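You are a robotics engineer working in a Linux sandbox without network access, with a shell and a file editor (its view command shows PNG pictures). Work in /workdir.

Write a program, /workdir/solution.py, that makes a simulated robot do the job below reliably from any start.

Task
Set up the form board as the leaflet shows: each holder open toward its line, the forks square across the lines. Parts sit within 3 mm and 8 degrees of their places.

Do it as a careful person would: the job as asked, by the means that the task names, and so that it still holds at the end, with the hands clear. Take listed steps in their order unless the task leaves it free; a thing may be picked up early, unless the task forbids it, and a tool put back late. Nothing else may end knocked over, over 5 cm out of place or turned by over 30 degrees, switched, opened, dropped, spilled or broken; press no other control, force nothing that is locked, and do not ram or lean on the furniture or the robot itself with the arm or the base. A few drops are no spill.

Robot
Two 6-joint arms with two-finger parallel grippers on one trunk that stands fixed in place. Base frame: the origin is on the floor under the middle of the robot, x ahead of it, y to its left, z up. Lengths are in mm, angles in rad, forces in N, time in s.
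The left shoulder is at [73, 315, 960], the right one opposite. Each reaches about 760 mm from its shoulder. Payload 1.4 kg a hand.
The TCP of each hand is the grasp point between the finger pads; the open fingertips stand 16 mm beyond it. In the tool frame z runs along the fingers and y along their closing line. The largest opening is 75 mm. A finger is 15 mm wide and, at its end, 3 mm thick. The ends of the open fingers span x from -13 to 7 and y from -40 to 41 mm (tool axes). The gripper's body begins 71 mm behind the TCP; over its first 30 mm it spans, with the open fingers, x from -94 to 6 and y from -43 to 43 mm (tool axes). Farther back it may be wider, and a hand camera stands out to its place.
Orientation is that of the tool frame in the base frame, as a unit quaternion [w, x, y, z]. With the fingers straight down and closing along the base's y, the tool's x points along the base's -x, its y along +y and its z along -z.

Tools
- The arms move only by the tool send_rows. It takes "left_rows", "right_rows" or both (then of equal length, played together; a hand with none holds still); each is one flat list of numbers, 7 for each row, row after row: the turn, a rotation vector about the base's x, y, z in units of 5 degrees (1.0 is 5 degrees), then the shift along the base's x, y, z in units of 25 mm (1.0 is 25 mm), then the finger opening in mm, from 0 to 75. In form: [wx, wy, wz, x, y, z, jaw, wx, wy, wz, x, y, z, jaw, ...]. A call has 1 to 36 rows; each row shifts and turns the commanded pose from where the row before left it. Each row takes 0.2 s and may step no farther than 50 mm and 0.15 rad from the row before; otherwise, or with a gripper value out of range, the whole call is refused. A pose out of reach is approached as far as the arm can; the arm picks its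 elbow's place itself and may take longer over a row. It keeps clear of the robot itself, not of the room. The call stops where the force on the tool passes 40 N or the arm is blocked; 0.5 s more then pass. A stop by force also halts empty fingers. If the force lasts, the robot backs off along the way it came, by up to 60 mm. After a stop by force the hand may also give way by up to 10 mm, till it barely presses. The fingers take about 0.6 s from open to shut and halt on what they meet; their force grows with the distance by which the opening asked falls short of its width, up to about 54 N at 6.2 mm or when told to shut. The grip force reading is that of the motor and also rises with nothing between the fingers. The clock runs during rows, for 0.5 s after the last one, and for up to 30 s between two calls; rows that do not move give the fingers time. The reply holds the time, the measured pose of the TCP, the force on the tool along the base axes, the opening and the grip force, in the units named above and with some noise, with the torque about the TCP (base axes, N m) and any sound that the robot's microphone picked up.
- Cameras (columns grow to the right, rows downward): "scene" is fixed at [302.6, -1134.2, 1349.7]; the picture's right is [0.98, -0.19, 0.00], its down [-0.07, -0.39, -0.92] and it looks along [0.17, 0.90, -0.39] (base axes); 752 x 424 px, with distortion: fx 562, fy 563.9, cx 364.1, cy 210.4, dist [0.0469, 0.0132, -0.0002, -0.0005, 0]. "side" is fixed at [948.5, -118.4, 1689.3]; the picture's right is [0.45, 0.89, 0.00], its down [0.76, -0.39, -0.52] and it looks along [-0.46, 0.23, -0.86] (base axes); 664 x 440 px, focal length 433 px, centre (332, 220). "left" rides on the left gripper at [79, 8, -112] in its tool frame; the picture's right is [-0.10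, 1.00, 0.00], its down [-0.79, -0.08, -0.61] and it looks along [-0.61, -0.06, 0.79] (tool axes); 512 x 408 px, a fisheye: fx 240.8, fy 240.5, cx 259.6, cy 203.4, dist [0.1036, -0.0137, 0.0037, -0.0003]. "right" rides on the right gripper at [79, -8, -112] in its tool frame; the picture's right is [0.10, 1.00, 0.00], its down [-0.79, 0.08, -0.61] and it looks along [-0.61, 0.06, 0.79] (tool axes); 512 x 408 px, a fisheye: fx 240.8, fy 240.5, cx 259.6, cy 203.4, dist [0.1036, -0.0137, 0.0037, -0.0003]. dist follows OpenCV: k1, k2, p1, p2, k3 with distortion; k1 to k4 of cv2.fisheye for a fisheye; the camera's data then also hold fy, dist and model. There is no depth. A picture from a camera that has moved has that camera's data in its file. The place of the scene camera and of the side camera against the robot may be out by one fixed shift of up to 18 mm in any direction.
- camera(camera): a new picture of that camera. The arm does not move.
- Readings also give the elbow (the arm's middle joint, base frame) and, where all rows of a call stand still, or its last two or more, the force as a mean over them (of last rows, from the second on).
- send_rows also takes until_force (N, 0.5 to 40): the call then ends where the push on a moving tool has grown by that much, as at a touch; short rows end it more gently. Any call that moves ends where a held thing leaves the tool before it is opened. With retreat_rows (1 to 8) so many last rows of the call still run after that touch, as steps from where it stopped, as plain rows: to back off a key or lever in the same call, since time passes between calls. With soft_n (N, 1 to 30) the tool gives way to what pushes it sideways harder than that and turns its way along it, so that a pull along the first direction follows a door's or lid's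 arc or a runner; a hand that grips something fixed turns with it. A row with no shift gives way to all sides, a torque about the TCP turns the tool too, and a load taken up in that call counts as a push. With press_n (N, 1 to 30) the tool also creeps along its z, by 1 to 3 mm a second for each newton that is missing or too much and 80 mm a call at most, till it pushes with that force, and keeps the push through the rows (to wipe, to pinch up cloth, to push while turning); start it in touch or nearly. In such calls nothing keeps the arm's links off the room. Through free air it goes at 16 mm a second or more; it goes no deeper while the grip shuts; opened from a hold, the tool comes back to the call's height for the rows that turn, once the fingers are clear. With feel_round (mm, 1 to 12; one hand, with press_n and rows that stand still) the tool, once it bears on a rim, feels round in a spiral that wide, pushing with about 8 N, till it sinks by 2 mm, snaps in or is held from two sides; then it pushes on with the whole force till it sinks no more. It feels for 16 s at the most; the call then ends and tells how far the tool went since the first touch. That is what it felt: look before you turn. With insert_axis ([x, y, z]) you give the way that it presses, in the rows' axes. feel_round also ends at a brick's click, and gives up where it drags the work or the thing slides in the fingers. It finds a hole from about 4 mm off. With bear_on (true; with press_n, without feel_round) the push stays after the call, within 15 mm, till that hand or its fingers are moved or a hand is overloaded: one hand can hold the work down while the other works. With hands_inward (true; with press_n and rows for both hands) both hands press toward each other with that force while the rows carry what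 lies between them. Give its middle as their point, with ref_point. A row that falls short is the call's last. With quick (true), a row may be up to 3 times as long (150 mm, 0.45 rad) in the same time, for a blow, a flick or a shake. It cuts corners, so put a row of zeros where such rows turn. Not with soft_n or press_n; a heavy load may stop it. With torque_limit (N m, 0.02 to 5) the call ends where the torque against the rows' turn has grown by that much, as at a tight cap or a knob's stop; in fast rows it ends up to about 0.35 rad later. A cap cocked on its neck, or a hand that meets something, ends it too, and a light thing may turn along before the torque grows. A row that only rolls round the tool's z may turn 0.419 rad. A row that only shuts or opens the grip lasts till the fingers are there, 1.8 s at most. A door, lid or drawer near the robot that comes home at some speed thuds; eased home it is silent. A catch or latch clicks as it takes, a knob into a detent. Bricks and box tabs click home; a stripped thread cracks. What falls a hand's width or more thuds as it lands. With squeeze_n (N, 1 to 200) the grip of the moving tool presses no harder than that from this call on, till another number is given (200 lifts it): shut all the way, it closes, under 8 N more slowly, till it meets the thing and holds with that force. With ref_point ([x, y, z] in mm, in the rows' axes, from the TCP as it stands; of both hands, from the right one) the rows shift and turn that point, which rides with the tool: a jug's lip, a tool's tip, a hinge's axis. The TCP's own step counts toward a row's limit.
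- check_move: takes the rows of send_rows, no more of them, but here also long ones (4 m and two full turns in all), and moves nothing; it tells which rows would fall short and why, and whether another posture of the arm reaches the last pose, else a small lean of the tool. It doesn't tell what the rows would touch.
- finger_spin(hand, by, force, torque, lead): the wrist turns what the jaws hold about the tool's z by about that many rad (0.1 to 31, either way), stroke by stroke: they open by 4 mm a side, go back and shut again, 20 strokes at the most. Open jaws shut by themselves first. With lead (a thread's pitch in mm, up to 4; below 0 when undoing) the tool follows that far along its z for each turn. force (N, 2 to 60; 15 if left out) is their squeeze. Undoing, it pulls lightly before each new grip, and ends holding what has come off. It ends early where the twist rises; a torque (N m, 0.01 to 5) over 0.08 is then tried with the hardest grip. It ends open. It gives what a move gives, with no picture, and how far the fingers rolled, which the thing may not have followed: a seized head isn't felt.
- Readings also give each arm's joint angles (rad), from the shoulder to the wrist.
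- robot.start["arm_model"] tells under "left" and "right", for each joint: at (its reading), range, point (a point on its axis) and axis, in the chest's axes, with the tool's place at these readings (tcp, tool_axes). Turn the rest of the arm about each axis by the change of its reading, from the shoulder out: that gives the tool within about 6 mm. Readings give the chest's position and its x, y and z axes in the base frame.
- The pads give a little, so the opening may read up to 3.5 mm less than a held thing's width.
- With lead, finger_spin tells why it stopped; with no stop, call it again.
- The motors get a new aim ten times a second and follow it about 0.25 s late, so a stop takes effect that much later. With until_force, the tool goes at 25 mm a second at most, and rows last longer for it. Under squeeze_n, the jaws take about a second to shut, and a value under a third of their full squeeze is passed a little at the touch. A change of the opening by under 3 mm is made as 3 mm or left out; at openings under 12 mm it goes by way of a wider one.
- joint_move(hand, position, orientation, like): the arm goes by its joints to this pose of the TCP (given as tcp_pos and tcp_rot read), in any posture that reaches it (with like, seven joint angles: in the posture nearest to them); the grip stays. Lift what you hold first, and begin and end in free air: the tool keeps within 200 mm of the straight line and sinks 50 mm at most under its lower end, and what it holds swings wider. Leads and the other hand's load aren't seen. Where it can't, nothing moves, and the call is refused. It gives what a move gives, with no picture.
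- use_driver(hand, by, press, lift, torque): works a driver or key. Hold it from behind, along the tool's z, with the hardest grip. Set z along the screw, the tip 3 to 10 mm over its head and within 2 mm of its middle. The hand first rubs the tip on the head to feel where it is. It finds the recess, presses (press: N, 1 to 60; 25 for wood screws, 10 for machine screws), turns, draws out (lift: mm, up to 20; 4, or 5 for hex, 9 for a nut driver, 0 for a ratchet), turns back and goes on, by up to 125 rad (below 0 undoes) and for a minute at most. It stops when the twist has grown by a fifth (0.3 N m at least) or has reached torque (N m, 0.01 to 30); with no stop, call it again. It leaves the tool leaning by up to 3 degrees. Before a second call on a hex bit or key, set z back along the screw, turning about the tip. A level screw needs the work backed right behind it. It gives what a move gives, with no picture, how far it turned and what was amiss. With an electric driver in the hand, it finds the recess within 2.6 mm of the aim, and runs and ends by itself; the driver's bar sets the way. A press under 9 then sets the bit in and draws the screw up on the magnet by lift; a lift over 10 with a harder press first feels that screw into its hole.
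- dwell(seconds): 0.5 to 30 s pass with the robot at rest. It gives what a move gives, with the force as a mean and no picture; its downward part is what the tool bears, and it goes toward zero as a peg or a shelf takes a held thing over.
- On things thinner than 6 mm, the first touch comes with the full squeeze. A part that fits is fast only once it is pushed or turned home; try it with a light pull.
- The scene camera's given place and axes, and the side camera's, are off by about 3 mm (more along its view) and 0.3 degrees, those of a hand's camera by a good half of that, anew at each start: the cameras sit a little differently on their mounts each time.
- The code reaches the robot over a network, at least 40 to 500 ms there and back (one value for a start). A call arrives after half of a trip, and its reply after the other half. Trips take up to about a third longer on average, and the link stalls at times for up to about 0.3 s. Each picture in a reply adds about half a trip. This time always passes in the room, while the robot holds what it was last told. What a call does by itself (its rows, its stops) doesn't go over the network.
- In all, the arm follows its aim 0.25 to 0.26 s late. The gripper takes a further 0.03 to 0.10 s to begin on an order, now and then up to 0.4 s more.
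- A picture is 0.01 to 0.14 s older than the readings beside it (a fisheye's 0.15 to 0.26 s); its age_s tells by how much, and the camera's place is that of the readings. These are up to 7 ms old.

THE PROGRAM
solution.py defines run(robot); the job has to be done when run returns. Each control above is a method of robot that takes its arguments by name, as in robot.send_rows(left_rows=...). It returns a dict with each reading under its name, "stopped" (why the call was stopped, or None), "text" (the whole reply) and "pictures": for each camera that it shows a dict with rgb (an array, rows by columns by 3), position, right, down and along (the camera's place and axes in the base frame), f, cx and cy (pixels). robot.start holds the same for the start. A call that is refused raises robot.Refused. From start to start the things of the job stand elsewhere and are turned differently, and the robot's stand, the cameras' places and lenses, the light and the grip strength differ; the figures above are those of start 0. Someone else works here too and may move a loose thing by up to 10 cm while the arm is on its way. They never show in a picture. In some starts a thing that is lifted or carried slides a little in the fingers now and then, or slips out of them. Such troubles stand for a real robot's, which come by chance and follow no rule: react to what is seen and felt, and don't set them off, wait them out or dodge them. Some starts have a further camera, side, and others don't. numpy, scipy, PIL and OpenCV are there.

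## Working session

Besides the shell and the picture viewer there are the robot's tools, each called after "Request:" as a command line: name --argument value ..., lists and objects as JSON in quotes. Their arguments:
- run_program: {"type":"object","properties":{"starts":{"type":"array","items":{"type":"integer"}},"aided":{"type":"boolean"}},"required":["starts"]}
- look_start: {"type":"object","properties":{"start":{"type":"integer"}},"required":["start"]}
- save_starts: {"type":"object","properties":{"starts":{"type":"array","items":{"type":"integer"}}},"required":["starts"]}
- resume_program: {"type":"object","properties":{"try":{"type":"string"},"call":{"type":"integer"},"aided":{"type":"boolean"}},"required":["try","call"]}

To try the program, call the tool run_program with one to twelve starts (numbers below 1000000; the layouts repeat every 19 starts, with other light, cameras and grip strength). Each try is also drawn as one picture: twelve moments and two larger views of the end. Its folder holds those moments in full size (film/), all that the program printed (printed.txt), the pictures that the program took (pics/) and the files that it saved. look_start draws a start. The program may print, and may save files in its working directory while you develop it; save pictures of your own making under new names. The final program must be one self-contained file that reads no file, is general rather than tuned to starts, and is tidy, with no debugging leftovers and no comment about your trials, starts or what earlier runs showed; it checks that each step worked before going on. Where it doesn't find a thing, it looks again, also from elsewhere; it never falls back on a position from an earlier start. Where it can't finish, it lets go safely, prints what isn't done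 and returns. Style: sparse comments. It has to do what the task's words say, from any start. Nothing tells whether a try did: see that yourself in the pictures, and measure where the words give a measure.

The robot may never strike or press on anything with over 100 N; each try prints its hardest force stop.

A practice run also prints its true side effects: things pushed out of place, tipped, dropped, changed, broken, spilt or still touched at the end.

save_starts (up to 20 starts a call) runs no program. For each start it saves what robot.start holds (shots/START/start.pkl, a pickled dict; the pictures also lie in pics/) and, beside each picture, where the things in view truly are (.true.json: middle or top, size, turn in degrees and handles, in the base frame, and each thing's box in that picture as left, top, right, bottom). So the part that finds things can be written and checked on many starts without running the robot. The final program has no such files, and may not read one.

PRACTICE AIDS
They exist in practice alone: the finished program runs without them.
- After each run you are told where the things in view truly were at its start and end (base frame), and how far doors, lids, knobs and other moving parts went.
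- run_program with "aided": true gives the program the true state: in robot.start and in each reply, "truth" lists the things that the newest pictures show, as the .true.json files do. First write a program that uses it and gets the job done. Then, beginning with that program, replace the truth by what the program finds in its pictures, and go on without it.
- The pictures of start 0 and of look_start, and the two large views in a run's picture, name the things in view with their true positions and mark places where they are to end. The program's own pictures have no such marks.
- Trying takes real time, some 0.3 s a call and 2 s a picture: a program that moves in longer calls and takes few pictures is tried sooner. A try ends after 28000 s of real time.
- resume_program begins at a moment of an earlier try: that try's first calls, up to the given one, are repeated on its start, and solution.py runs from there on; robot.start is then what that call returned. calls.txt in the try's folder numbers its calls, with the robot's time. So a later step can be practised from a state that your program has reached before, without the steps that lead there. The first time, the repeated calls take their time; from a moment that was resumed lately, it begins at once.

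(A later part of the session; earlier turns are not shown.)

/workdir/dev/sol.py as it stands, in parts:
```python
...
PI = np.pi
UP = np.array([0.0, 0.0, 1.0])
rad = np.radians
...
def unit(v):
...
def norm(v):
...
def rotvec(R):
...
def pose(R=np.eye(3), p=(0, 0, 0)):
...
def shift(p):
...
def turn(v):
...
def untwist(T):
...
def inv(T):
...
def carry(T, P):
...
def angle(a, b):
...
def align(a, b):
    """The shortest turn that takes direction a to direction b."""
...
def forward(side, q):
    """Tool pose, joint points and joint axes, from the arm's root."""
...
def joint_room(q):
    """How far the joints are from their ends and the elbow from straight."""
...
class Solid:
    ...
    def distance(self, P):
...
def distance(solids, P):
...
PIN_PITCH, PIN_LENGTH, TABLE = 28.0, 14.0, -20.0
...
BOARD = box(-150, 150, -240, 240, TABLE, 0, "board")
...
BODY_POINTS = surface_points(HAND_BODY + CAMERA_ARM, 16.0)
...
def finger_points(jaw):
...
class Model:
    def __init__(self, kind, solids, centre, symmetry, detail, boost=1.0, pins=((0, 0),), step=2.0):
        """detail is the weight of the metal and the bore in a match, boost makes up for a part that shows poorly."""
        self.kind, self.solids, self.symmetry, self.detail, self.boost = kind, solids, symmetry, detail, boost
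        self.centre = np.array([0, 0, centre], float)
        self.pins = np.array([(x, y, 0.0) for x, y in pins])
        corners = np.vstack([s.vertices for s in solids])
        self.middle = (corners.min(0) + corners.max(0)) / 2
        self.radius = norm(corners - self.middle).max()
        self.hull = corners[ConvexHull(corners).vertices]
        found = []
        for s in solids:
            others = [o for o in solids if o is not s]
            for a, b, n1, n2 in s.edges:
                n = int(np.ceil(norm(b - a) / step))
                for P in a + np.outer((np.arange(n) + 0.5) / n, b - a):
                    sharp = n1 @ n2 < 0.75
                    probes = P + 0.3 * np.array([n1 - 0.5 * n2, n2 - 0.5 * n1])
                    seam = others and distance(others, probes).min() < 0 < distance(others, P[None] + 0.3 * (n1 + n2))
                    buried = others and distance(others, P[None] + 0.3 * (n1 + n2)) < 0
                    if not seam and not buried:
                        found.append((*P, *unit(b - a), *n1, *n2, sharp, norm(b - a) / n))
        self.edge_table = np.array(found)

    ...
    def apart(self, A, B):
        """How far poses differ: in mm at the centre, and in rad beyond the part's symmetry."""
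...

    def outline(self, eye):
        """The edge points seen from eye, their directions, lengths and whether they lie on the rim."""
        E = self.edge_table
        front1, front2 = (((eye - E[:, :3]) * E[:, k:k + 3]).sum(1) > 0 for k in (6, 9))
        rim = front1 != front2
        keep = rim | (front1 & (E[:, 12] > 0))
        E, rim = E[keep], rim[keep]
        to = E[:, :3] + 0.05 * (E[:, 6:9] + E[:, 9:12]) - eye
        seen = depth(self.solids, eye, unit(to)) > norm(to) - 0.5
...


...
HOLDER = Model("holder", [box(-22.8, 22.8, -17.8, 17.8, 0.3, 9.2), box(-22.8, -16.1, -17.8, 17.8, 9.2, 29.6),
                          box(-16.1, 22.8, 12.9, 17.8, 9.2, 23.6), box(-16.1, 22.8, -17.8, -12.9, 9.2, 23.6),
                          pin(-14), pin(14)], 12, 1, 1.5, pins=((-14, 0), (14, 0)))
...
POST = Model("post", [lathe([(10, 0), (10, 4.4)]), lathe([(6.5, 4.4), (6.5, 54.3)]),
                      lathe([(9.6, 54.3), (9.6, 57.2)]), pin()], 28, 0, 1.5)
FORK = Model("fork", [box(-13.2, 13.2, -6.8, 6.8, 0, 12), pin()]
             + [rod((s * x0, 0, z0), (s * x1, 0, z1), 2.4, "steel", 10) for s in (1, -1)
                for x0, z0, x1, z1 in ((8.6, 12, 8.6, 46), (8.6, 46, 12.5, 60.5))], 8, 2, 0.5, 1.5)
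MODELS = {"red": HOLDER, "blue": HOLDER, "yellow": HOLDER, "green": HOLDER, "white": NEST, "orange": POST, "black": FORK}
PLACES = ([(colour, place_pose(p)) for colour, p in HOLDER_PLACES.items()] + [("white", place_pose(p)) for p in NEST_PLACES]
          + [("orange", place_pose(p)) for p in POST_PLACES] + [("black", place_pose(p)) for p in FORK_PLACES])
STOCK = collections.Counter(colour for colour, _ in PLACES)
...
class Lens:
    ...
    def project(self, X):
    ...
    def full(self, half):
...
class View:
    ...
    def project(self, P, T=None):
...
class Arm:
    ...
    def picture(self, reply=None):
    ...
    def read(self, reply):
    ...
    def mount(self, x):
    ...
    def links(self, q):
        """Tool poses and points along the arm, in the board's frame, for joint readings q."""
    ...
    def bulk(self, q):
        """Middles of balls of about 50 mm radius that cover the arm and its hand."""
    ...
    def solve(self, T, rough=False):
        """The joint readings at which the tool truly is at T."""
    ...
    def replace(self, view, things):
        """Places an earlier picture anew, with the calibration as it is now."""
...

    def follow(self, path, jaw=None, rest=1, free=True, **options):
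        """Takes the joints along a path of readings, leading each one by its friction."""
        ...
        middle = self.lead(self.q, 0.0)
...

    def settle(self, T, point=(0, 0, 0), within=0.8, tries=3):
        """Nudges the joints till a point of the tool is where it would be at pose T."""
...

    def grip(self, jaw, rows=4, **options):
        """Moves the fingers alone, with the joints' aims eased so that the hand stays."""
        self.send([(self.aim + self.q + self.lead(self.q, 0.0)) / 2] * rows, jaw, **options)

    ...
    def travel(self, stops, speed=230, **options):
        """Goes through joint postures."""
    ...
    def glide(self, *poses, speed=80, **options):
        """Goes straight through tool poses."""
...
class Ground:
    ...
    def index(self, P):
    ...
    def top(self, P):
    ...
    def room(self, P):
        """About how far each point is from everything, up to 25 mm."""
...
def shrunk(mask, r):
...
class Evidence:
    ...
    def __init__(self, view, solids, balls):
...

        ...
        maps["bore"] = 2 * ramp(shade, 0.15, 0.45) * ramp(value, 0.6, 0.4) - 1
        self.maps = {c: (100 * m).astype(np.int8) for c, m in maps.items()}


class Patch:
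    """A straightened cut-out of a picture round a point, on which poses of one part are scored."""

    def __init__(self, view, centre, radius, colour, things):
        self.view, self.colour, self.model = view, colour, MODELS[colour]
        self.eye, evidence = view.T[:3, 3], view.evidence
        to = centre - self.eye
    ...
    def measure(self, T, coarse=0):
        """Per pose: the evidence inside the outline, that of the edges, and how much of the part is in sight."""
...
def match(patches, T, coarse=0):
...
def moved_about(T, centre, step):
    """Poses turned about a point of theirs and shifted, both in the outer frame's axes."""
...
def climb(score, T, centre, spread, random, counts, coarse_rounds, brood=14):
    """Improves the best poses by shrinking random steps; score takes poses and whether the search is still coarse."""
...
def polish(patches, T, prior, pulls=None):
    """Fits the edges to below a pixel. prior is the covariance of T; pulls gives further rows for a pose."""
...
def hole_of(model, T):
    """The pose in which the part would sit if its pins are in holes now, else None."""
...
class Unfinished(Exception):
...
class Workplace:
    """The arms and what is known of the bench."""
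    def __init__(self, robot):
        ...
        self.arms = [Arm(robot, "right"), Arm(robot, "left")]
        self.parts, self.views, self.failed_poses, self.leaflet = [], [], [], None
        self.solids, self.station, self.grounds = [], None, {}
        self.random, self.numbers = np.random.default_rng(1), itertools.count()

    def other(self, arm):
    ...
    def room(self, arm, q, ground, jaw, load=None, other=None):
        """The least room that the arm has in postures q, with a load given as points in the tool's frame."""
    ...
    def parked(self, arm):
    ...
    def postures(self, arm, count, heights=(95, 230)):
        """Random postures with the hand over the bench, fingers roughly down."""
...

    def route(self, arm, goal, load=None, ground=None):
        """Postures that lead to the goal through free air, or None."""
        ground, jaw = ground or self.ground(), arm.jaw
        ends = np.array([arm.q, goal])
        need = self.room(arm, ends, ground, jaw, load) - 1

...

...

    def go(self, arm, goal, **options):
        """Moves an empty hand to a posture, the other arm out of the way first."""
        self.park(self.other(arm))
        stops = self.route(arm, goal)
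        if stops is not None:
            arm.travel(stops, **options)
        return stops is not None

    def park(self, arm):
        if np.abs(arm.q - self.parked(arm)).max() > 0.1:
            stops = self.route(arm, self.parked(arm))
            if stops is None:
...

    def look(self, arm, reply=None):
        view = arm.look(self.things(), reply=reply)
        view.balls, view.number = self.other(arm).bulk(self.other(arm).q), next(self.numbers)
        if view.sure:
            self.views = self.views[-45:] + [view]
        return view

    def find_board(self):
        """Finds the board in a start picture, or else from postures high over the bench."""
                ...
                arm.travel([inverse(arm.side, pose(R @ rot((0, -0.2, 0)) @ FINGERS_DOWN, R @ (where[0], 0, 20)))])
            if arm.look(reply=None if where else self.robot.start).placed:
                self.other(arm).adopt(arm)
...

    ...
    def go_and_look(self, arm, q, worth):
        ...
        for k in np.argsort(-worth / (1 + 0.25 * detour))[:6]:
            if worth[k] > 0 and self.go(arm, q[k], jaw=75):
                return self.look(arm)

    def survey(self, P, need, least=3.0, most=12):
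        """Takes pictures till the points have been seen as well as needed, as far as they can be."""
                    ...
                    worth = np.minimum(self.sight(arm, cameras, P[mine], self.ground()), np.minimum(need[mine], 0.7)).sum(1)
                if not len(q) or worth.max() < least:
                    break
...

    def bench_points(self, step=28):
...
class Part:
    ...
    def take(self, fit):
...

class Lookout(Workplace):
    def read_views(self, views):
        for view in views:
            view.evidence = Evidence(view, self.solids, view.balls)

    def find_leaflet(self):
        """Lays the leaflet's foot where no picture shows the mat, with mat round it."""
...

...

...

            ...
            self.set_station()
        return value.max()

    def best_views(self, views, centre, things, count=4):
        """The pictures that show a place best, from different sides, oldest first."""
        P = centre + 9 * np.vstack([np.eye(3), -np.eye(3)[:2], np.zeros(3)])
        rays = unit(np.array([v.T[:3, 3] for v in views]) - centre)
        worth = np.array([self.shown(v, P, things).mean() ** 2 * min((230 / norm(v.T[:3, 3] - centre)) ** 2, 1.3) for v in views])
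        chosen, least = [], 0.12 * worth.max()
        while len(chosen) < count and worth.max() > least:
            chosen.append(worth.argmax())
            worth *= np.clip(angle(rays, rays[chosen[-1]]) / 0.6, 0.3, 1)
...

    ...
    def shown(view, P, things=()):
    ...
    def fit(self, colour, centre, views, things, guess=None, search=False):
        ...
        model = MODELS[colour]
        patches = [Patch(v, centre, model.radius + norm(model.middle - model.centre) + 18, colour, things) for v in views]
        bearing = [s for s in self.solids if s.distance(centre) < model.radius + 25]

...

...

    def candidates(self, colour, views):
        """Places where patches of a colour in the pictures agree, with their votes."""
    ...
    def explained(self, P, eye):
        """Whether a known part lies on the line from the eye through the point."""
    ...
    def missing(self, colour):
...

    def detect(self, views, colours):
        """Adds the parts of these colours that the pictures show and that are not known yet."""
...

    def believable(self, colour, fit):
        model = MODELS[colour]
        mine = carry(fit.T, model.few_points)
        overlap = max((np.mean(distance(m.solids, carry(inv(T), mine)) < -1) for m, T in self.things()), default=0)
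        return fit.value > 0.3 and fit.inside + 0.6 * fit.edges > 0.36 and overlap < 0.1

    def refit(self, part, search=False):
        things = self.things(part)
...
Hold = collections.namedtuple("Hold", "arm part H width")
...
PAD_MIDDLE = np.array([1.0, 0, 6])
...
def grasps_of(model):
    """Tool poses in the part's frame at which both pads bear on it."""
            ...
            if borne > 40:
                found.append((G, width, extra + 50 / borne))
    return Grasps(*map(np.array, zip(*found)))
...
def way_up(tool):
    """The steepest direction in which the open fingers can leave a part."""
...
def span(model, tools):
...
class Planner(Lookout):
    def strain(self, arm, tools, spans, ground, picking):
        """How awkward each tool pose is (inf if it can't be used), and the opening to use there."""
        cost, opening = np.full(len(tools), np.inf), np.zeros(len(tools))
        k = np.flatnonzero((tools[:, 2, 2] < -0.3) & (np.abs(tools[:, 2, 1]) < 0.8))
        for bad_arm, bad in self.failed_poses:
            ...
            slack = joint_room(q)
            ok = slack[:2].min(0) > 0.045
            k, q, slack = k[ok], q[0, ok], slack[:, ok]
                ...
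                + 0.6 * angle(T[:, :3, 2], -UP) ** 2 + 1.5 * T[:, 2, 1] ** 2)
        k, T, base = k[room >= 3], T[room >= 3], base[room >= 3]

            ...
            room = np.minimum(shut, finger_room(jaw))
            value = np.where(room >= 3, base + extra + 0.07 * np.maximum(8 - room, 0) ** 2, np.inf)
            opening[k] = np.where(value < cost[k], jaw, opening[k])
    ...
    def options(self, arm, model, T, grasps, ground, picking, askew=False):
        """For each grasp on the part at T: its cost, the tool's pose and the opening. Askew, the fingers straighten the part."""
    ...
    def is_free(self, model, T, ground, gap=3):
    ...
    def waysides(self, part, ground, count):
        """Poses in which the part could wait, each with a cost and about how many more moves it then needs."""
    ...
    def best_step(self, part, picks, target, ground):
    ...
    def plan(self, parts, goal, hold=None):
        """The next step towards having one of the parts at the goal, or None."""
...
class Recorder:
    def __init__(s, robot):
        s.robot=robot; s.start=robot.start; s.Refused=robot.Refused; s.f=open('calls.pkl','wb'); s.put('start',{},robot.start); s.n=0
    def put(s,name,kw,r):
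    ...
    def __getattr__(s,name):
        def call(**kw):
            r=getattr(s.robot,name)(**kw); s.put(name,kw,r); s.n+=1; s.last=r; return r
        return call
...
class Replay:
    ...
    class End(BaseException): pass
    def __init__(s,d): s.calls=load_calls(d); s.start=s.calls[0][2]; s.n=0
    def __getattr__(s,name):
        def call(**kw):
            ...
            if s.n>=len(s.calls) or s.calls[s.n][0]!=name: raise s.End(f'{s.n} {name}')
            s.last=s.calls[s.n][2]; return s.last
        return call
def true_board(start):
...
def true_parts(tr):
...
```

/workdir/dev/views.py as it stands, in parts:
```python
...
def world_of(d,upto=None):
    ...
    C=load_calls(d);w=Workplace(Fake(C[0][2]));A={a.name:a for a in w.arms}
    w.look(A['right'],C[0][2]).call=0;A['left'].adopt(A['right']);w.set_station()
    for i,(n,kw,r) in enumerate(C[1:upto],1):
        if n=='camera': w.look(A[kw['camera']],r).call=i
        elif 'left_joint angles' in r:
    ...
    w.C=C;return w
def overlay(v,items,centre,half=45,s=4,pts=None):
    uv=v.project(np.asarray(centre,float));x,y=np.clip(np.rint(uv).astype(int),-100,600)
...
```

View /workdir/start0/pics/000_side.png

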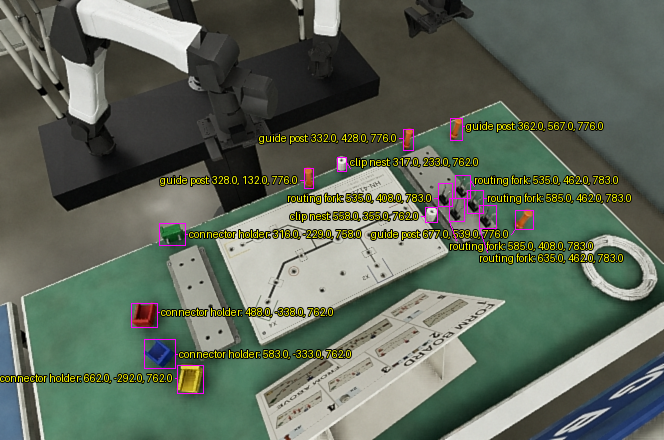

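```bash
cd /workdir && python3 - <<'EOF'
import re
def sub(f,a,b,n=1):
    s=open(f).read(); assert s.count(a)>=1,(f,a); open(f,'w').write(s.replace(a,b) if n==0 else s.replace(a,b,n))
sub('src/25_parts.py','''    def outline(self, eye):''','''    def nearest(self, T, like):
        """The pose that is the same as T for this part and turned most like the other."""
        if not self.symmetry:
            return pose(align(like[:3, 2], T[:3, 2]) @ like[:3, :3], T[:3, 3])
        return T @ turn(UP * PI) if self.symmetry == 2 and T[:3, 0] @ like[:3, 0] < 0 else T

    def outline(self, eye):''')
sub('src/25_parts.py','''        self.hull = corners''','''        self.reach = norm(corners - self.centre).max()
        self.hull = corners''')
sub('src/60_workplace.py','''        self.parts, self.views, self.failed_poses, self.leaflet = [], [], [], None
''','''        self.parts, self.views, self.failed_poses, self.leaflet, self.hold = [], [], [], None, None
''')
sub('src/60_workplace.py','''    def route(self, arm, goal, load=None, ground=None):
        """Postures that lead to the goal through free air, or None."""
        ground, jaw = ground or self.ground(), arm.jaw
''','''    def load(self, arm):
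        if self.hold and self.hold.arm is arm:
            return carry(self.hold.H, self.hold.part.model.few_points)

    def route(self, arm, goal, jaw):
        """Postures that lead to the goal through free air, or None."""
        ground, load, jaw = self.ground(), self.load(arm), max(jaw, arm.width)
''')
sub('src/60_workplace.py','''    def go(self, arm, goal, **options):
        """Moves an empty hand to a posture, the other arm out of the way first."""
        self.park(self.other(arm))
        stops = self.route(arm, goal)
        if stops is not None:
            arm.travel(stops, **options)
''','''    def go(self, arm, goal, jaw):
        """Moves an arm to a posture, the other arm out of the way first."""
        self.park(self.other(arm))
        stops = self.route(arm, goal, jaw)
        if stops is not None:
            arm.travel(stops, jaw=jaw)
''')
sub('src/60_workplace.py','self.route(arm, self.parked(arm))','self.route(arm, self.parked(arm), arm.jaw)')
sub('src/60_workplace.py','''    def look(self, arm, reply=None):
        view = arm.look(self.things(), reply=reply)
        view.balls, view.number = self.other(arm).bulk(self.other(arm).q), next(self.numbers)
        if view.sure:
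            self.views = self.views[-45:] + [view]
        return view
''','''    def picture(self, arm, reply=None):
        view = arm.look(self.things(), self.hold and (self.hold.part.model, self.hold.H), reply)
        view.balls, view.number = self.other(arm).bulk(self.other(arm).q), next(self.numbers)
        if view.sure and not self.hold:
            self.views = self.views[-44:] + [view]
        return view

    def look(self, arm):
        return self.picture(arm)
''')
sub('src/60_workplace.py','if arm.look(reply=None if where else self.robot.start).placed:','if self.picture(arm, None if where else self.robot.start).placed:')
sub('src/60_workplace.py','self.go(arm, q[k], jaw=75)','self.go(arm, q[k], 75)')

# lookout
s=open('src/65_lookout.py').read()
s=s.replace('''class Lookout(Workplace):
''','''class Lookout(Workplace):
    def __init__(self, robot):
        super().__init__(robot)
        self.stocked, self.lost = False, {}

''')
s=s.replace('''        return value.max()

    def best_views''','''
    def best_views''')
s=s.replace('''    def best_views(self, views, centre, things, count=4):
        """The pictures that show a place best, from different sides, oldest first."""
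''','''    def best_views(self, views, centre, things, count=4):
        """The pictures that show a place best, from different sides, oldest first; the newest is preferred."""
''')
s=s.replace('''        chosen, least = [], 0.12 * worth.max()
''','''        chosen, least = [], 0.12 * worth.max()
        worth[-1] *= 2
''')
s=s.replace('model.radius + norm(model.middle - model.centre) + 18','model.reach + 18')
a=s.index('    def detect(');b=s.index('    def believable')
s=s[:a]+'''    def detect(self, views, colours=("red", "blue", "yellow", "green", "orange", "black", "white")):
        """Adds the parts of these colours that the pictures show and that are not known yet."""
        for colour in colours:
            tried = []
            for vote, P, eye in self.candidates(colour, views):
                surplus = self.missing(colour) <= 0
                if vote < (0.4 if surplus else 0.08) or len(tried) > 12:
                    break
                if self.explained(P, eye) or any(norm(P - Q) < 9 for Q in tried):
                    continue
                tried.append(P)
                chosen = self.best_views(views, P, self.things())
                fit = chosen and self.fit(colour, P, chosen, self.things())
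                if fit and self.believable(colour, fit) and fit.value > 0.55 * surplus:
                    self.parts.append(Part(colour, fit, views[0].number))

'''+s[b:]
s=s.replace('''    def believable(self, colour, fit):
        model = MODELS[colour]
        mine = carry(fit.T, model.few_points)
        overlap = max((np.mean(distance(m.solids, carry(inv(T), mine)) < -1) for m, T in self.things()), default=0)
''','''    def believable(self, colour, fit, part=None):
        mine = carry(fit.T, MODELS[colour].few_points)
        overlap = max((np.mean(distance(m.solids, carry(inv(T), mine)) < -1) for m, T in self.things(part)), default=0)
''')
a=s.index('    def refit(')
s=s[:a]+'''    def views_since(self, number):
        return [v for v in self.views if v.number >= number]

    def refit(self, part, search=False):
        views = self.views_since(part.since)
        views = views and self.best_views(views, part.centre, self.things(part))
        if views:
            part.take(self.fit(part.colour, part.centre, views, self.things(part), part.T, search))

    def take_stock(self):
        """Reads the pictures so far: the leaflet's place, then the parts."""
        for view in self.views:
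            view.arm.replace(view, self.things())
        self.read_views(self.views)
        self.find_leaflet()
        self.read_views(self.views)
        self.detect(self.views)
        for view in self.views:
            view.arm.replace(view, self.things())
        for part in self.parts:
            self.refit(part, search=part.fit.lead < 0.12)
        self.stocked = True

    def forget(self, part, where, since):
        self.parts.remove(part)
        self.lost[part.colour] = where, since

    def review(self, view):
        """Follows what a new picture shows to have changed."""
        for part in [p for p in self.parts if p.T is not None and p.since <= view.number]:
            things = self.things(part)
            if norm(part.centre - view.T[:3, 3]) > 340 or self.shown(view, carry(part.T, part.model.hull), things).mean() < 0.3:
                continue
            patch = Patch(view, part.centre, part.model.reach + 4, part.colour, things)
            inside, edges, seen = np.ravel(patch.measure(part.T[None], 1))
            if seen < 0.6 or (inside + 0.6 * edges) / seen > 0.5 * min(part.fit.value, 1):
                continue
            fit = self.fit(part.colour, part.centre, [view], things, part.T, True)
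            self.log('review', part.colour, part.centre, np.array([inside, edges, seen, part.fit.value]), np.array(fit[2:]), np.array(part.model.apart(fit.T, part.T)))  #dev
            if not self.believable(part.colour, fit, part):
                if fit.inside < -0.15 or inside / seen < -0.3:
                    self.forget(part, part.centre[None], view.number)
            elif fit.value > inside + 0.6 * edges + 0.25 and np.any(np.greater(part.model.apart(fit.T, part.T), (5, 0.3))):
                part.take(fit)
                part.since = view.number
        self.detect([view])

    def look(self, arm):
        view = self.picture(arm)
        if self.stocked:
            self.read_views([view])
            if view.sure:
                self.review(view)
        return view

    def search(self, colour):
        """Looks for a part: round where it was last seen, then all over the bench."""
        where, since = self.lost.pop(colour, (None, 0))
        P, known = self.bench_points(20), self.missing(colour)
        areas = [] if where is None else [P[cKDTree(where[:, :2]).query(P[:, :2])[0] < r] for r in (115, 240)]
        for area in areas + [P]:
            since = next(self.numbers) if area is P else since
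            self.survey(area, 1.1, max(len(area) / 150, 2), until=lambda: self.missing(colour) < known)
            if self.missing(colour) >= known and self.views_since(since):
                self.detect(self.views_since(since), [colour])
            if self.missing(colour) < known:
                return
'''
open('src/65_lookout.py','w').write(s)
sub('src/60_workplace.py','def survey(self, P, need, least=3.0, most=12):','def survey(self, P, need, least=3.0, most=12, until=lambda: False):')
sub('src/60_workplace.py','''                if not len(q) or worth.max() < least:''','''                if not len(q) or worth.max() < least or until():''')

# planner
sub('src/70_planning.py','''    def strain(self, arm, tools, spans, ground, picking):
        """How awkward each tool pose is (inf if it can't be used), and the opening to use there."""
        cost, opening = np.full(len(tools), np.inf), np.zeros(len(tools))
''','''    def strain(self, arm, tools, spans, ground, picking, lenient=False):
        """How awkward each tool pose is (inf if it can't be used), and the opening to use there."""
        cost, opening = np.full(len(tools), np.inf), np.zeros(len(tools))
        least = 1.5 if lenient or (self.hold and not picking) else 3
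''')
sub('src/70_planning.py','ok = slack[:2].min(0) > 0.045','ok = slack[:2].min(0) > 0.015 * least')
sub('src/70_planning.py','k, T, base = k[room >= 3], T[room >= 3], base[room >= 3]','k, T, base = k[room >= least], T[room >= least], base[room >= least]')
sub('src/70_planning.py','np.where(room >= 3, base','np.where(room >= least, base')
sub('src/70_planning.py','found.append((G, width, extra + 50 / borne))','found.append((G, width, extra + 50 / borne + 2 * behind_finger.any()))')
sub('src/50_finding.py','''        self.maps = {c: (100 * m).astype(np.int8) for c, m in maps.items()}
''','''        self.maps = {c: (100 * m).astype(np.int8) for c, m in maps.items()}

    def cover(self, view, model, T):
        """Leaves out what a held part hides."""
        hidden = np.zeros(self.front.shape, np.uint8)
        cv2.fillConvexPoly(hidden, cv2.convexHull(view.project(carry(T, model.hull)).astype(np.int32)), 1)
        hidden = ~shrunk(hidden == 0, 6)
        self.front[hidden], self.open[hidden] = 0, False
''')
EOF
cat > src/80_handling.py <<'EOF'


# ---------------------------------------------------------------- picking and placing

class Dropped(Exception):
    pass


def straightened(model, H, grasp):
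    """A part's pose in the hand once the fingers have shut on it."""
    H = model.nearest(H, inv(grasp))
    H = moved_about(H, model.centre, np.r_[rotvec(align(H[:3, :3] @ grasp[:3, 1], (0, 1, 0))), 0, 0, 0])
    return shift((0, -carry(H, grasp[:3, 3])[1], 0)) @ H


def play_in_hand(view, centre, fresh):
    """Covariance of a held part's pose in the tool frame: just after the grip, or since the last look."""
    sight, y = unit((centre - view.mount[:3, 3]) * (1, 0, 1)), np.array([0, 1.0, 0])
    if fresh:
        ways = [np.r_[0.1 * y, 0, 0, 0], np.r_[0, 0, 0, 1.1 * sight], np.r_[0, 0, 0, 2.5 * np.cross(sight, y)]]
    else:
        ways = [0.1 * np.r_[y, np.cross(y, centre - PAD_MIDDLE)], np.r_[0, 0, 0, 3 * view.tool[2, :3] * (1, 0, 1)]]
    return np.transpose(ways) @ ways + np.diag(np.array([0.015, 0.01, 0.015, 0.4, 0.6, 0.4]) ** 2)


class Handler(Planner):
    def above(self, arm, tool, way, jaw):
        """The lowest posture on the way up from a tool pose that is in free air."""
        q = arm.solve(shift(way * np.arange(25, 116, 10.0)[:, None]) @ tool)
        q = q[np.logical_and.accumulate(joint_room(q) > 0.015)]
        if not len(q):
            return arm.solve(tool)
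        return q[np.minimum(self.room(arm, q, self.ground(), jaw, self.load(arm), self.parked(self.other(arm))), 14).argmax()]

    def rise(self, arm, way):
        q = self.above(arm, arm.tool, way, arm.width)
        if np.isfinite(q).all():
            arm.glide(arm.links(q)[0])

    def opening_at(self, arm, tool, width, ground, picking):
        """The opening to use at a tool pose, or None if there is no room there or on the way down to it."""
        cost, opening = self.strain(arm, tool[None], np.array([width]), ground, picking, True)
        way = shift(way_up(tool) * np.arange(10, 61, 10.0)[:, None]) @ tool
        if np.isfinite(cost[0]) and ground.room(carry(way, np.vstack([finger_points(opening[0]), BODY_POINTS]))).min() > 0:
            return opening[0]
        self.failed_poses.append((arm, tool))

    def check_hold(self):
        if self.hold.arm.width < 4:
            raise Dropped

    def look_at_hold(self, fresh=False, resting=False):
        """Measures how the part lies in the fingers; resting, its pin stands on the board."""
        self.check_hold()
        arm, part, H = self.hold[:3]
        model, view = part.model, self.picture(arm)
        self.read_views([view])
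        tool, centre = view.tool, carry(H, model.centre)
        patch = Patch(view, carry(tool, centre), model.reach + 20, part.colour, self.things())
        root = np.linalg.inv(np.linalg.cholesky(play_in_hand(view, centre, fresh)))

        def change(poses):
            return np.concatenate([rotvec(poses[..., :3, :3] @ H[:3, :3].T), carry(poses, model.centre) - centre], -1) @ root.T

        def score(poses, coarse=0):
            return match([patch], tool @ poses, coarse) - 0.03 * np.log1p(norm(change(poses)) ** 2 / 2)

        def pulls(T):
            gone = change(inv(tool) @ T)
            rows = np.c_[root @ np.kron(np.eye(2), tool[:3, :3].T), -gone] / max(norm(gone) / 3, 1)
            tip = carry(T, -PIN_LENGTH * UP)
            return np.vstack([rows, resting * np.r_[np.cross(tip - carry(T, model.centre), UP), UP, -0.7 - tip[2]]])

        slides = self.random.normal(size=(400, 6)) * (0, 0.3, 0, 3, 0, 4) * self.random.uniform(0, 2, (400, 1))
        flips = H @ model.lookalikes
        flips = flips[np.abs(flips[:, 1, :3] @ H[1, :3]) > 0.9] if model.symmetry else flips
        seeds = np.concatenate([flips, moved_about(H, carry(inv(H), PAD_MIDDLE), slides)])
        spread = np.array([0.01, 0.08, 0.01, 1.5, 0.5, 1.5])
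        found, _ = climb(score, seeds, model.centre, spread, self.random, (40, 20, 10, 5, 3, 2), 2)
        T, _ = polish([patch], tool @ found[0], np.diag(np.repeat([0.1, 5.0], 3) ** 2), pulls)
        self.hold = self.hold._replace(H=inv(tool) @ T, width=arm.width)
        self.log_hold(view, patch, H, fresh, resting)  #dev
        view.evidence.cover(view, model, T)
        if view.sure:
            self.review(view)

    def fetch(self, step):
        """Grips the part and lifts it; nothing is held afterwards if the step has to be planned anew."""
        arm, part, model, planned = step.arm, step.part, step.part.model, step.part.T
        if not self.go(arm, self.above(arm, step.pick, way_up(step.pick), step.opening), step.opening):
            return self.failed_poses.append((arm, step.pick))
        self.look(arm)
        if part not in self.parts:
            return
        self.refit(part, search=part.fit.lead < 0.12)
        self.log_part('before pick', part)  #dev
        if np.any(np.greater(model.apart(part.T, planned), (10, 0.3))):
            return
        tool = model.nearest(part.T, planned) @ inv(planned) @ step.pick
        held = inv(tool) @ part.T
        opening = self.opening_at(arm, tool, span(model, inv(held)), self.ground(part), True)
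        if opening is None:
            return
        way = way_up(tool)
        arm.glide(shift(way * max(way @ (arm.tool - tool)[:3, 3] - 10, 10)) @ tool, tool, jaw=opening, speed=70)
        arm.settle(tool, PAD_MIDDLE, 1.2, 2)
        H = straightened(model, inv(arm.tool) @ part.T, step.grasp)
        self.log('at grasp', untwist(inv(tool) @ arm.tool) * np.repeat([57.3, 1], 3), 'opening %.0f' % opening)  #dev
        arm.grip(0)
        grasps = grasps_of(model)
        width = grasps.widths[norm((grasps.tools - step.grasp).reshape(-1, 16)).argmin()]
        self.log('gripped', arm.width, 'of', width)  #dev
        if not width - 5 < arm.width < width + (7 if model is POST else 2.5):
            part.failures += 1
            self.failed_poses.append((arm, tool))
            return self.release(arm, part, opening)
        self.hold, self.trail, part.T = Hold(arm, part, H, arm.width), [part.centre], None
        self.look_at_hold(fresh=True)
        self.rise(arm, UP)
        self.check_hold()

    def release(self, arm, part, opening):
        """Opens the fingers, takes them off the part and looks at it."""
        arm.grip(opening)
        if arm.width < opening - 4:
            arm.grip(opening + 4)
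        self.hold, part.since = None, next(self.numbers)
        self.rise(arm, way_up(arm.tool))
        self.look(arm)
        if part in self.parts:
            self.refit(part)
            self.log_part('released', part)  #dev

    def tool_for(self, target):
        """The nearest tool pose that has the held part at the target."""
        arm, part, H = self.hold[:3]
        return part.model.nearest(target, arm.tool @ H) @ inv(H)

    def height(self):
        return (self.hold.arm.tool @ self.hold.H)[2, 3]

    def insert(self, target):
        """Lowers the pins into their holes, and tries again where they meet the rim."""
        arm = self.hold.arm
        for aside in (0, 0, 2.5, -2.5, 5, -5):
            tool = self.tool_for(target)
            tool = shift(aside * unit((tool[:3, :3] @ arm.given_mount[:3, 2]) * (1, 1, 0))) @ tool
            over = shift(UP * (PIN_LENGTH + 3.5)) @ tool
            arm.glide(shift(UP * max(self.height() - PIN_LENGTH - 12, 2)) @ over, over, speed=60)
            arm.settle(over, carry(self.hold.H, -PIN_LENGTH * UP))
            self.log('over', carry(arm.tool @ self.hold.H, -PIN_LENGTH * UP) - target[:3, 3])  #dev
            arm.glide(shift(UP * 6) @ tool, speed=25, free=False)
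            self.check_hold()
            self.log('first', carry(arm.tool @ self.hold.H, np.zeros(3)) - target[:3, 3], arm.force)  #dev
            if self.height() < 9.5:
                for deep in (3, 7, 12):
                    arm.glide(shift(-UP * deep) @ self.tool_for(target), speed=25, free=False)
                    self.log('home', carry(arm.tool @ self.hold.H, np.zeros(3)) - target[:3, 3], arm.force)  #dev
                    if self.height() < 1.5:
                        break
                if self.height() < 6:
                    return True
            self.look_at_hold(resting=self.height() > 10.5)
            arm.glide(shift(UP * (PIN_LENGTH + 6 - self.height())) @ arm.tool, speed=40, free=False)
            if np.any(np.greater(untwist(inv(tool) @ self.tool_for(target))[:3] ** 2, 0.25 ** 2)):
                break
        return False

    def set_down(self, target):
        """Puts the held part at the target; it is still held afterwards if that did not work."""
        arm, part, H = self.hold[:3]
        model = part.model
        cost, tools, _ = self.options(arm, model, target, inv(H)[None], self.ground(), False)
        if not np.isfinite(cost[0]):
            return
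        self.trail.append(target[:3, 3])
        if not self.go(arm, self.above(arm, tools[0], UP, arm.width), 0):
            return self.failed_poses.append((arm, tools[0]))
        self.look_at_hold()
        tool = self.tool_for(target)
        opening = self.opening_at(arm, tool, span(model, inv(self.hold.H)), self.ground(), False)
        if opening is None or not self.is_free(model, target, self.ground(), 1.5):
            return
        if hole_of(model, target) is None:
            arm.glide(shift(UP * 15) @ tool, shift(UP * 5) @ tool, speed=60)
            arm.glide(shift(-UP * 2.5) @ tool, speed=25, free=False)
        elif not self.insert(target):
            self.failed_poses.append((arm, tool))
            return self.rise(arm, UP)
        self.check_hold()
        part.T = target
        self.release(arm, part, opening)

    def anywhere(self):
        """A pose in which the held part just touches free ground, however it is turned."""
        arm, part, H = self.hold[:3]
        T = arm.links(self.postures(arm, 600))[0] @ H
        P = carry(T, part.model.few_points)
        T = shift(-UP * (P[..., 2] - self.station.top(P)).min(1)[:, None]) @ T
        T = T[(np.abs(T[:, :3, 3] - (-10, 0, 0)) < (130, 470, 60)).all(1)]
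        cost = self.strain(arm, T @ inv(H), np.full(len(T), span(part.model, inv(H))), self.ground(), False)[0]
        free = (T[k] for k in np.argsort(cost) if np.isfinite(cost[k]) and self.is_free(part.model, T[k], self.ground(), 15))
        return next(free, None)

    def deliver(self, target, goal):
        """Gets the held part out of the hand: at the target, else on its way to the goal, else anywhere."""
        for attempt in range(8):
            if attempt:
                step = self.plan([self.hold.part], goal, self.hold) if attempt < 5 and goal is not None else None
                target = step.target if step else self.anywhere()
                self.log('replanned', None if target is None else target[:3, 3], step and step.cost)  #dev
            if target is not None:
                self.set_down(target)
            if not self.hold:
                return
        raise Unfinished(f"no place was found for the {self.hold.part.model.kind} in the hand")
EOF
cat > src/90_job.py <<'EOF'


# ---------------------------------------------------------------- the job

def sits(part, colour, place):
    return part.colour == colour and part.T is not None and np.all(np.less(part.model.apart(part.T, place), (2.4, rad(5.5))))


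class Job(Handler):
    def open_places(self):
        return [(colour, T) for colour, T in PLACES if not any(sits(p, colour, T) for p in self.parts)]

    def loose(self, colour=None):
        return [p for p in self.parts if colour in (None, p.colour) and not any(sits(p, *place) for place in PLACES)]

    def clearing(self, spots, keep):
        """A step that takes a loose part away from the spots."""
        def gap(T):
            return norm((T[:3, 3] - spots)[:, :2]).min()

        for part in sorted((p for p in self.loose() if p not in keep and gap(p.T) < 110), key=lambda p: gap(p.T))[:3]:
            ground = self.ground(part)
            picks = self.picks(part, ground)
            steps = [step._replace(cost=step.cost + extra + moves) for T, extra, moves in self.waysides(part, ground, 60)
                     if gap(T) > 120 for step in [self.best_step(part, picks, T, ground)] if np.isfinite(step.cost)]
            if steps:
                return min(steps, key=lambda s: s.cost)

    def advance(self, colour, goal):
        """Makes one move towards filling a place; False if none is found."""
        if not self.loose(colour):
            self.search(colour)
            return self.missing(colour) < STOCK[colour] - sum(c == colour for c, _ in self.open_places()) or bool(self.loose(colour))
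        parts = self.loose(colour)
        step = self.plan(parts, goal)
        if step is None:
            blocked = not any(self.is_free(p.model, goal, self.ground(p), 1.5) for p in parts)
            step = self.clearing(np.array([goal[:3, 3]] + ([] if blocked else [p.centre for p in parts])), [] if blocked else parts)
            goal = None
        self.log_step(colour, goal, step)  #dev
        if step is None:
            return False
        self.fetch(step)
        if self.hold:
            self.deliver(step.target, goal)
        return True

    def recover(self):
        """Gets back into free air after a stop or a drop."""
        if self.hold and self.hold.arm.width < 4:
            trail = np.linspace(self.trail[0], self.trail[-1], 12)
            self.forget(self.hold.part, trail, next(self.numbers))
            self.hold = None
        for arm in self.arms:
            if np.abs(arm.q - self.parked(arm)).max() > 0.1:
                self.rise(arm, UP)
                arm.take_up()
                if not self.hold:
                    self.look(arm)
        if self.hold:
            self.deliver(None, None)

    def fill(self, colour, goal):
        troubled, idle = False, 0
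        for _ in range(14):
            try:
                if troubled:
                    self.recover()
                    troubled = False
                if idle >= 2 or any(sits(p, colour, goal) for p in self.parts):
                    break
                if not self.advance(colour, goal):
                    idle += 1
                    self.failed_poses = []
                    self.inspect(self.loose(colour))
            except (Stopped, Dropped) as trouble:
                self.log('TROUBLE', repr(trouble))  #dev
                troubled = True
        self.failed_poses = []

    def inspect(self, parts):
        """Looks at parts afresh, from more than one side."""
        if parts:
            since = next(self.numbers)
            self.survey(np.array([p.centre + (0, 0, p.model.reach) for p in parts]), 1.1, 0.25, 5)
            for part in parts:
                views = self.views_since(since)
                if part in self.parts and views and self.best_views(views, part.centre, self.things(part)):
                    part.since = since
                    self.refit(part, search=part in self.loose())

    def work(self):
        self.find_board()
        self.survey(self.bench_points(), 1.1, 6)
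        self.take_stock()
        self.log_stock()  #dev
        for colour in STOCK:
            if self.missing(colour) > 0:
                self.search(colour)
        for _ in range(3):
            for colour, goal in sorted(self.open_places(), key=lambda p: (list(STOCK).index(p[0]), -p[1][0, 3])):
                self.fill(colour, goal)
            self.inspect([p for p in self.parts if BOARD.distance(p.centre * (1, 1, 0)) <= 0])
            self.log_stock()  #dev
            if not self.open_places():
                break

    def finish(self):
        for arm in sorted(self.arms, key=lambda a: -np.abs(a.q - self.parked(a)).max()):
            self.park(arm)


def run(robot):
    job = Job(robot)
    try:
        job.work()
    except Unfinished as reason:
        print("Stopped early:", reason)
    job.finish()
    for colour, T in job.open_places():
        print(f"Not done: the {colour} {MODELS[colour].kind} at ({T[0, 3]:.0f}, {T[1, 3]:.0f}) on the board")
EOF
python3 - <<'EOF'
def sub(f,a,b):
    s=open(f).read(); assert s.count(a)==1,(f,a); open(f,'w').write(s.replace(a,b))
sub('/workdir/src/40_arm.py','''    def follow(self, path''','''    def take_up(self):
        """Makes the commanded pose known again after a stop."""
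        T = forward(self.side, self.q)[0]
        x, y, z, w = Rotation.from_matrix(T[:3, :3]).as_quat()
        self.aim, self.sent = self.q.copy(), T
        self.read(self.robot.joint_move(hand=self.name, position=(T[:3, 3] + self.root_in_base).tolist(),
                                        orientation=[w, x, y, z], like=np.insert(self.q, 2, 0).tolist()))

    def follow(self, path''')
sub('/workdir/src/40_arm.py','def grip(self, jaw, rows=4, **options):','def grip(self, jaw):')
sub('/workdir/src/40_arm.py','/ 2] * rows, jaw, **options)','/ 2] * 5, jaw)')
EOF
cat > build.py <<'EOF'
import glob,sys
src=''.join(open(f).read() for f in sorted(glob.glob('/workdir/src/*.py')))
dev=open('/workdir/dev/harness.py').read()
open('/workdir/dev/sol.py','w').write(src+dev)
if sys.argv[1:]==['final']:
    open('/workdir/solution.py','w').write(''.join(l for l in src.splitlines(True) if not l.rstrip().endswith('#dev')))
elif len(sys.argv)>1:
    open('/workdir/solution.py','w').write(src+dev+''.join('\n'+open(f).read() for f in sys.argv[1:] if f!='dev'))
EOF
cat >> dev/harness.py <<'EOF'
def overlay(v,items,centre,half=45,s=4,pts=None):
    uv=v.project(np.asarray(centre,float));x,y=np.clip(np.rint(uv).astype(int),-100,600)
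    im=np.pad(v.rgb,((300,300),(300,300),(0,0)))[y+300-half:y+300+half,x+300-half:x+300+half]
    im=cv2.resize(np.clip(255*(im/255)**.75,0,255).astype(np.uint8),None,fx=s,fy=s,interpolation=cv2.INTER_CUBIC)
    def put(P,c):
        for p in (v.project(P)-(x-half,y-half)+.5)*s-.5: cv2.circle(im,(int(round(p[0]*4)),int(round(p[1]*4))),2,c,-1,cv2.LINE_AA,2)
    for m,T in items: put(carry(T,m.outline(carry(inv(T),v.T[:3,3])).points),(0,255,255))
    if pts is not None: put(pts,(255,0,255))
    return im[::-1,::-1]
_LOG=[None]
def _log(s,*a):
    if _LOG[0] is not None: print('[%d]'%getattr(s.robot,'n',0),*[x.round(2) if isinstance(x,np.ndarray) else x for x in a],file=_LOG[0],flush=True)
def _truth_err(s,m,T):
    tr=getattr(s.robot,'truth',None)
    if not tr: return ''
    c=carry(T,m.middle);L=[x for x in true_parts((tr,true_board(s.robot.start))) if x[0] is m and norm(x[1]-c)<40]
    if not L: return 'no truth'
    _,ct,t=min(L,key=lambda x:norm(x[1]-c));yaw=np.degrees(np.arctan2(T[1,0],T[0,0]))
    return 'err %s tilt %.0f/%.0f dyaw %.1f'%((c-ct).round(1),np.degrees(angle(T[:3,2],UP)),t['tilt'],{HOLDER:(yaw-t['yaw'])%360-180,FORK:(yaw-t['yaw'])%180-90}.get(m,0))
def _crop(s,v,m,T,tag):
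    if _LOG[0] is None: return
    import os;os.makedirs('crops',exist_ok=True)
    cv2.imwrite('crops/%04d_%s.jpg'%(s.robot.n,tag),overlay(v,[(m,T)],carry(T,m.middle),64,2)[...,::-1])
def _log_part(s,tag,p):
    s.log(tag,p.colour,p.centre.round(1),'tilt %.0f yaw %.1f'%(np.degrees(angle(p.T[:3,2],UP)),np.degrees(np.arctan2(p.T[1,0],p.T[0,0]))),np.array(p.fit[2:]),_truth_err(s,p.model,p.T),'SITS' if any(sits(p,*x) for x in PLACES) else '')
    _crop(s,s.views[-1],p.model,p.T,tag[:3])
def _log_hold(s,v,patch,H,fresh,resting):
    h=s.hold;m=h.part.model;T=v.tool@h.H
    d=np.r_[np.degrees(rotvec(h.H[:3,:3]@H[:3,:3].T)),carry(h.H,m.centre)-carry(H,m.centre)]
    s.log('hold','fresh' if fresh else 'REST' if resting else 'later','w',h.width,'change',d.round(1),np.ravel(patch.measure(T[None])),'reg' if v.placed else 'noreg','%.1f'%norm((v.tool-h.arm.tool)[:3,3]),_truth_err(s,m,T))
    _crop(s,v,m,T,'hold')
def _log_step(s,colour,goal,st):
    if st is None: return s.log('=== NO STEP',colour,[(p.centre.astype(int).tolist(),len(s.picks(p,s.ground(p)))) for p in s.loose(colour)])
    s.log('===',st.part.colour,st.part.centre.astype(int),'tilt %.0f'%np.degrees(angle(st.part.T[:3,2],UP)),st.arm.name,'cost %.1f'%st.cost,'tool tilt %.0f'%np.degrees(np.arccos(-st.pick[2,2])),'grasp at',carry(st.grasp,PAD_MIDDLE).round(),'dir',st.grasp[:3,2].round(1),'y',st.grasp[:3,1].round(),'DIRECT' if st.target is goal else 'CLEAR' if goal is None else 'RELAY',st.target[:3,3].round(),'t %.0f cpu %.0f'%(getattr(s.robot,'clock',0),_time.process_time()))
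def _log_stock(s):
    s.log('stock',len(s.parts),{c:s.missing(c) for c in STOCK if s.missing(c)},'open',len(s.open_places()),'leaflet',None if s.leaflet is None else s.leaflet[:2,3].round(),'views',len(s.views))
    for p in s.parts: s.log('   ',p.colour,p.centre.round(1),'tilt %.0f yaw %.1f'%(np.degrees(angle(p.T[:3,2],UP)),np.degrees(np.arctan2(p.T[1,0],p.T[0,0]))),np.array(p.fit[2:]))
Workplace.log,Workplace.log_part,Workplace.log_hold,Workplace.log_step,Workplace.log_stock=_log,_log_part,_log_hold,_log_step,_log_stock
_run=run
def run(robot):
    import traceback
    _LOG[0]=open('log.txt','w');robot=Recorder(robot)
    try: _run(robot)
    except Exception: traceback.print_exc(file=_LOG[0]);print(traceback.format_exc()[-300:])
    print('calls',robot.n,'clock',robot.clock,'cpu %.0f'%_time.process_time());_LOG[0].flush()
EOF
python3 - <<'EOF'
f='/workdir/dev/harness.py';s=open(f).read()
s=s.replace("s.put('start',{},robot.start); s.n=0","s.put('start',{},robot.start); s.n=0; s.truth=None; s.clock=0")
s=s.replace("s.n+=1; s.last=r; return r","s.n+=1; s.last=r; s.truth=r.get('truth'); s.clock=r.get('clock',s.clock); return r")
s=s.replace("s.start=s.calls[0][2]; s.n=0","s.start=s.calls[0][2]; s.n=0; s.truth=None; s.clock=0")
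s=s.replace("s.last=s.calls[s.n][2]; return s.last","s.last=s.calls[s.n][2]; s.truth=s.last.get('truth'); s.clock=s.last.get('clock',s.clock); return s.last")
open(f,'w').write(s)
f='/workdir/dev/views.py';s=open(f).read()
s=s[:s.index('def overlay')].replace("w.look(A['right'],C[0][2])","w.picture(A['right'],C[0][2])").replace("w.look(A[kw","w.picture(A[kw")
open(f,'w').write(s)
EOF
rm -f dev/L4.pkl dev/V4.pkl dev/V9.pkl; python3 build.py dev && cd dev && export OMP_NUM_THREADS=1 OPENBLAS_NUM_THREADS=1 && python3 -m pyflakes sol.py 2>&1 | head; python3 p1.py 010_start19 q; df -h /workdir | tail -1
```

```text
python3.13: No module named pyflakes
010_start19 time 12.5 15 (array([217.7 , -78.39]), np.float64(5.90923026191281))
mean err 1.025732356960346 max 1.9936211598410198 min lead 0.05447944548428896 min val 0.22257554460967702
/dev/vda        252G  2.1G   80G   3% /
Traceback (most recent call last):
  File "/workdir/dev/p1.py", line 7, in <module>
    s=int(d.split('start')[1])%19
          ~~~~~~~~~~~~~~~~^^^
IndexError: list index out of range
```

Request:
run_program --starts '[19,21]' --aided true

```text
start 19: the program ran to its end; ended at 2178 s after 1107 calls; force stops 0; side effects: none; picture: runs/011_start19/film.png
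truly, at the start (base frame, mm): clip nest middle [317.0, 233.0, 762.0], turned 98.0 degrees; clip nest middle [558.0, 355.0, 762.0], turned 20.0 degrees; guide post middle [361.0, 567.0, 776.0], turned 36.0 degrees; guide post middle [328.0, 132.0, 776.0], turned -19.0 degrees; guide post middle [677.0, 540.0, 776.0], turned 107.0 degrees; guide post middle [332.0, 428.0, 776.0], turned 52.0 degrees; routing fork middle [535.0, 462.0, 783.0], turned -90.0 degrees; routing fork middle [535.0, 408.0, 783.0], turned -90.0 degrees; routing fork middle [585.0, 462.0, 783.0], turned -90.0 degrees; routing fork middle [585.0, 408.0, 783.0], turned -90.0 degrees; routing fork middle [635.0, 462.0, 783.0], turned -90.0 degrees; connector holder middle [489.0, -338.0, 762.0], turned -26.0 degrees; connector holder middle [584.0, -333.0, 762.0], turned 29.0 degrees; connector holder middle [662.0, -291.0, 762.0], turned 150.0 degrees; connector holder middle [316.0, -229.0, 758.0], turned -95.0 degrees
truly, at the end (base frame, mm): clip nest middle [510.0, 122.0, 768.0], turned -105.0 degrees; clip nest middle [420.0, -48.0, 768.0], turned -54.0 degrees; guide post middle [535.0, 194.0, 782.0], turned 173.0 degrees; guide post middle [539.0, -8.0, 782.0], turned -62.0 degrees; guide post middle [455.0, 39.0, 782.0], turned 105.0 degrees; guide post middle [483.0, 88.0, 782.0], turned -179.0 degrees; routing fork middle [545.0, -55.0, 783.0], turned -44.0 degrees; routing fork middle [420.0, -5.0, 783.0], turned 89.0 degrees; routing fork middle [510.0, 240.0, 783.0], turned -90.0 degrees; routing fork middle [510.0, 25.0, 783.0], turned -89.0 degrees; routing fork middle [635.0, 462.0, 783.0], turned -90.0 degrees; connector holder middle [510.0, 301.0, 768.0], turned 91.0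 degrees; connector holder middle [628.0, 170.0, 768.0], turned 0.0 degrees; connector holder middle [420.0, -102.0, 768.0], turned -90.0 degrees; connector holder middle [590.0, -100.0, 768.0], turned -45.0 degrees
Not done: the black fork at (66, 70) on the board
calls 1107 clock 2177.5 cpu 206

start 21: the program ran to its end; ended at 1079 s after 535 calls; force stops 0; side effects: none; picture: runs/011_start21/film.png
truly, at the start (base frame, mm): clip nest middle [353.0, 472.0, 762.0], turned 175.0 degrees; clip nest middle [556.0, 443.0, 762.0], turned 14.0 degrees; guide post middle [506.0, 273.0, 760.0], turned -172.0 degrees; guide post middle [476.0, 443.0, 777.0], turned -26.0 degrees; guide post middle [600.0, 273.0, 760.0], turned -90.0 degrees; guide post middle [280.0, 149.0, 776.0], turned 86.0 degrees; routing fork middle [485.0, 362.0, 783.0], turned -90.0 degrees; routing fork middle [485.0, 308.0, 783.0], turned -90.0 degrees; routing fork middle [535.0, 362.0, 783.0], turned -90.0 degrees; routing fork middle [535.0, 308.0, 783.0], turned -96.0 degrees; routing fork middle [585.0, 362.0, 783.0], turned -90.0 degrees; connector holder middle [446.0, -455.0, 762.0], turned 104.0 degrees; connector holder middle [279.0, -246.0, 758.0], turned 58.0 degrees; connector holder middle [630.0, -314.0, 758.0], turned -96.0 degrees; connector holder middle [287.0, -360.0, 762.0], turned 123.0 degrees
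truly, at the end (base frame, mm): clip nest middle [460.0, 22.0, 768.0], turned 95.0 degrees; clip nest middle [370.0, -148.0, 768.0], turned -3.0 degrees; guide post middle [433.0, -12.0, 782.0], turned 155.0 degrees; guide post middle [485.0, 94.0, 782.0], turned -80.0 degrees; guide post middle [405.0, -61.0, 782.0], turned -3.0 degrees; guide post middle [489.0, -108.0, 782.0], turned -99.0 degrees; routing fork middle [460.0, 140.0, 783.0], turned -90.0 degrees; routing fork middle [526.0, 70.0, 783.0], turned -180.0 degrees; routing fork middle [460.0, -75.0, 783.0], turned -90.0 degrees; routing fork middle [495.0, -155.0, 783.0], turned -45.0 degrees; routing fork middle [370.0, -105.0, 783.0], turned -90.0 degrees; connector holder middle [460.0, 200.0, 768.0], turned 90.0 degrees; connector holder middle [578.0, 70.0, 768.0], turned 0.0 degrees; connector holder middle [370.0, -202.0, 768.0], turned -90.0 degrees; connector holder middle [540.0, -200.0, 768.0], turned -45.0 degrees
calls 535 clock 1078.9 cpu 105
```

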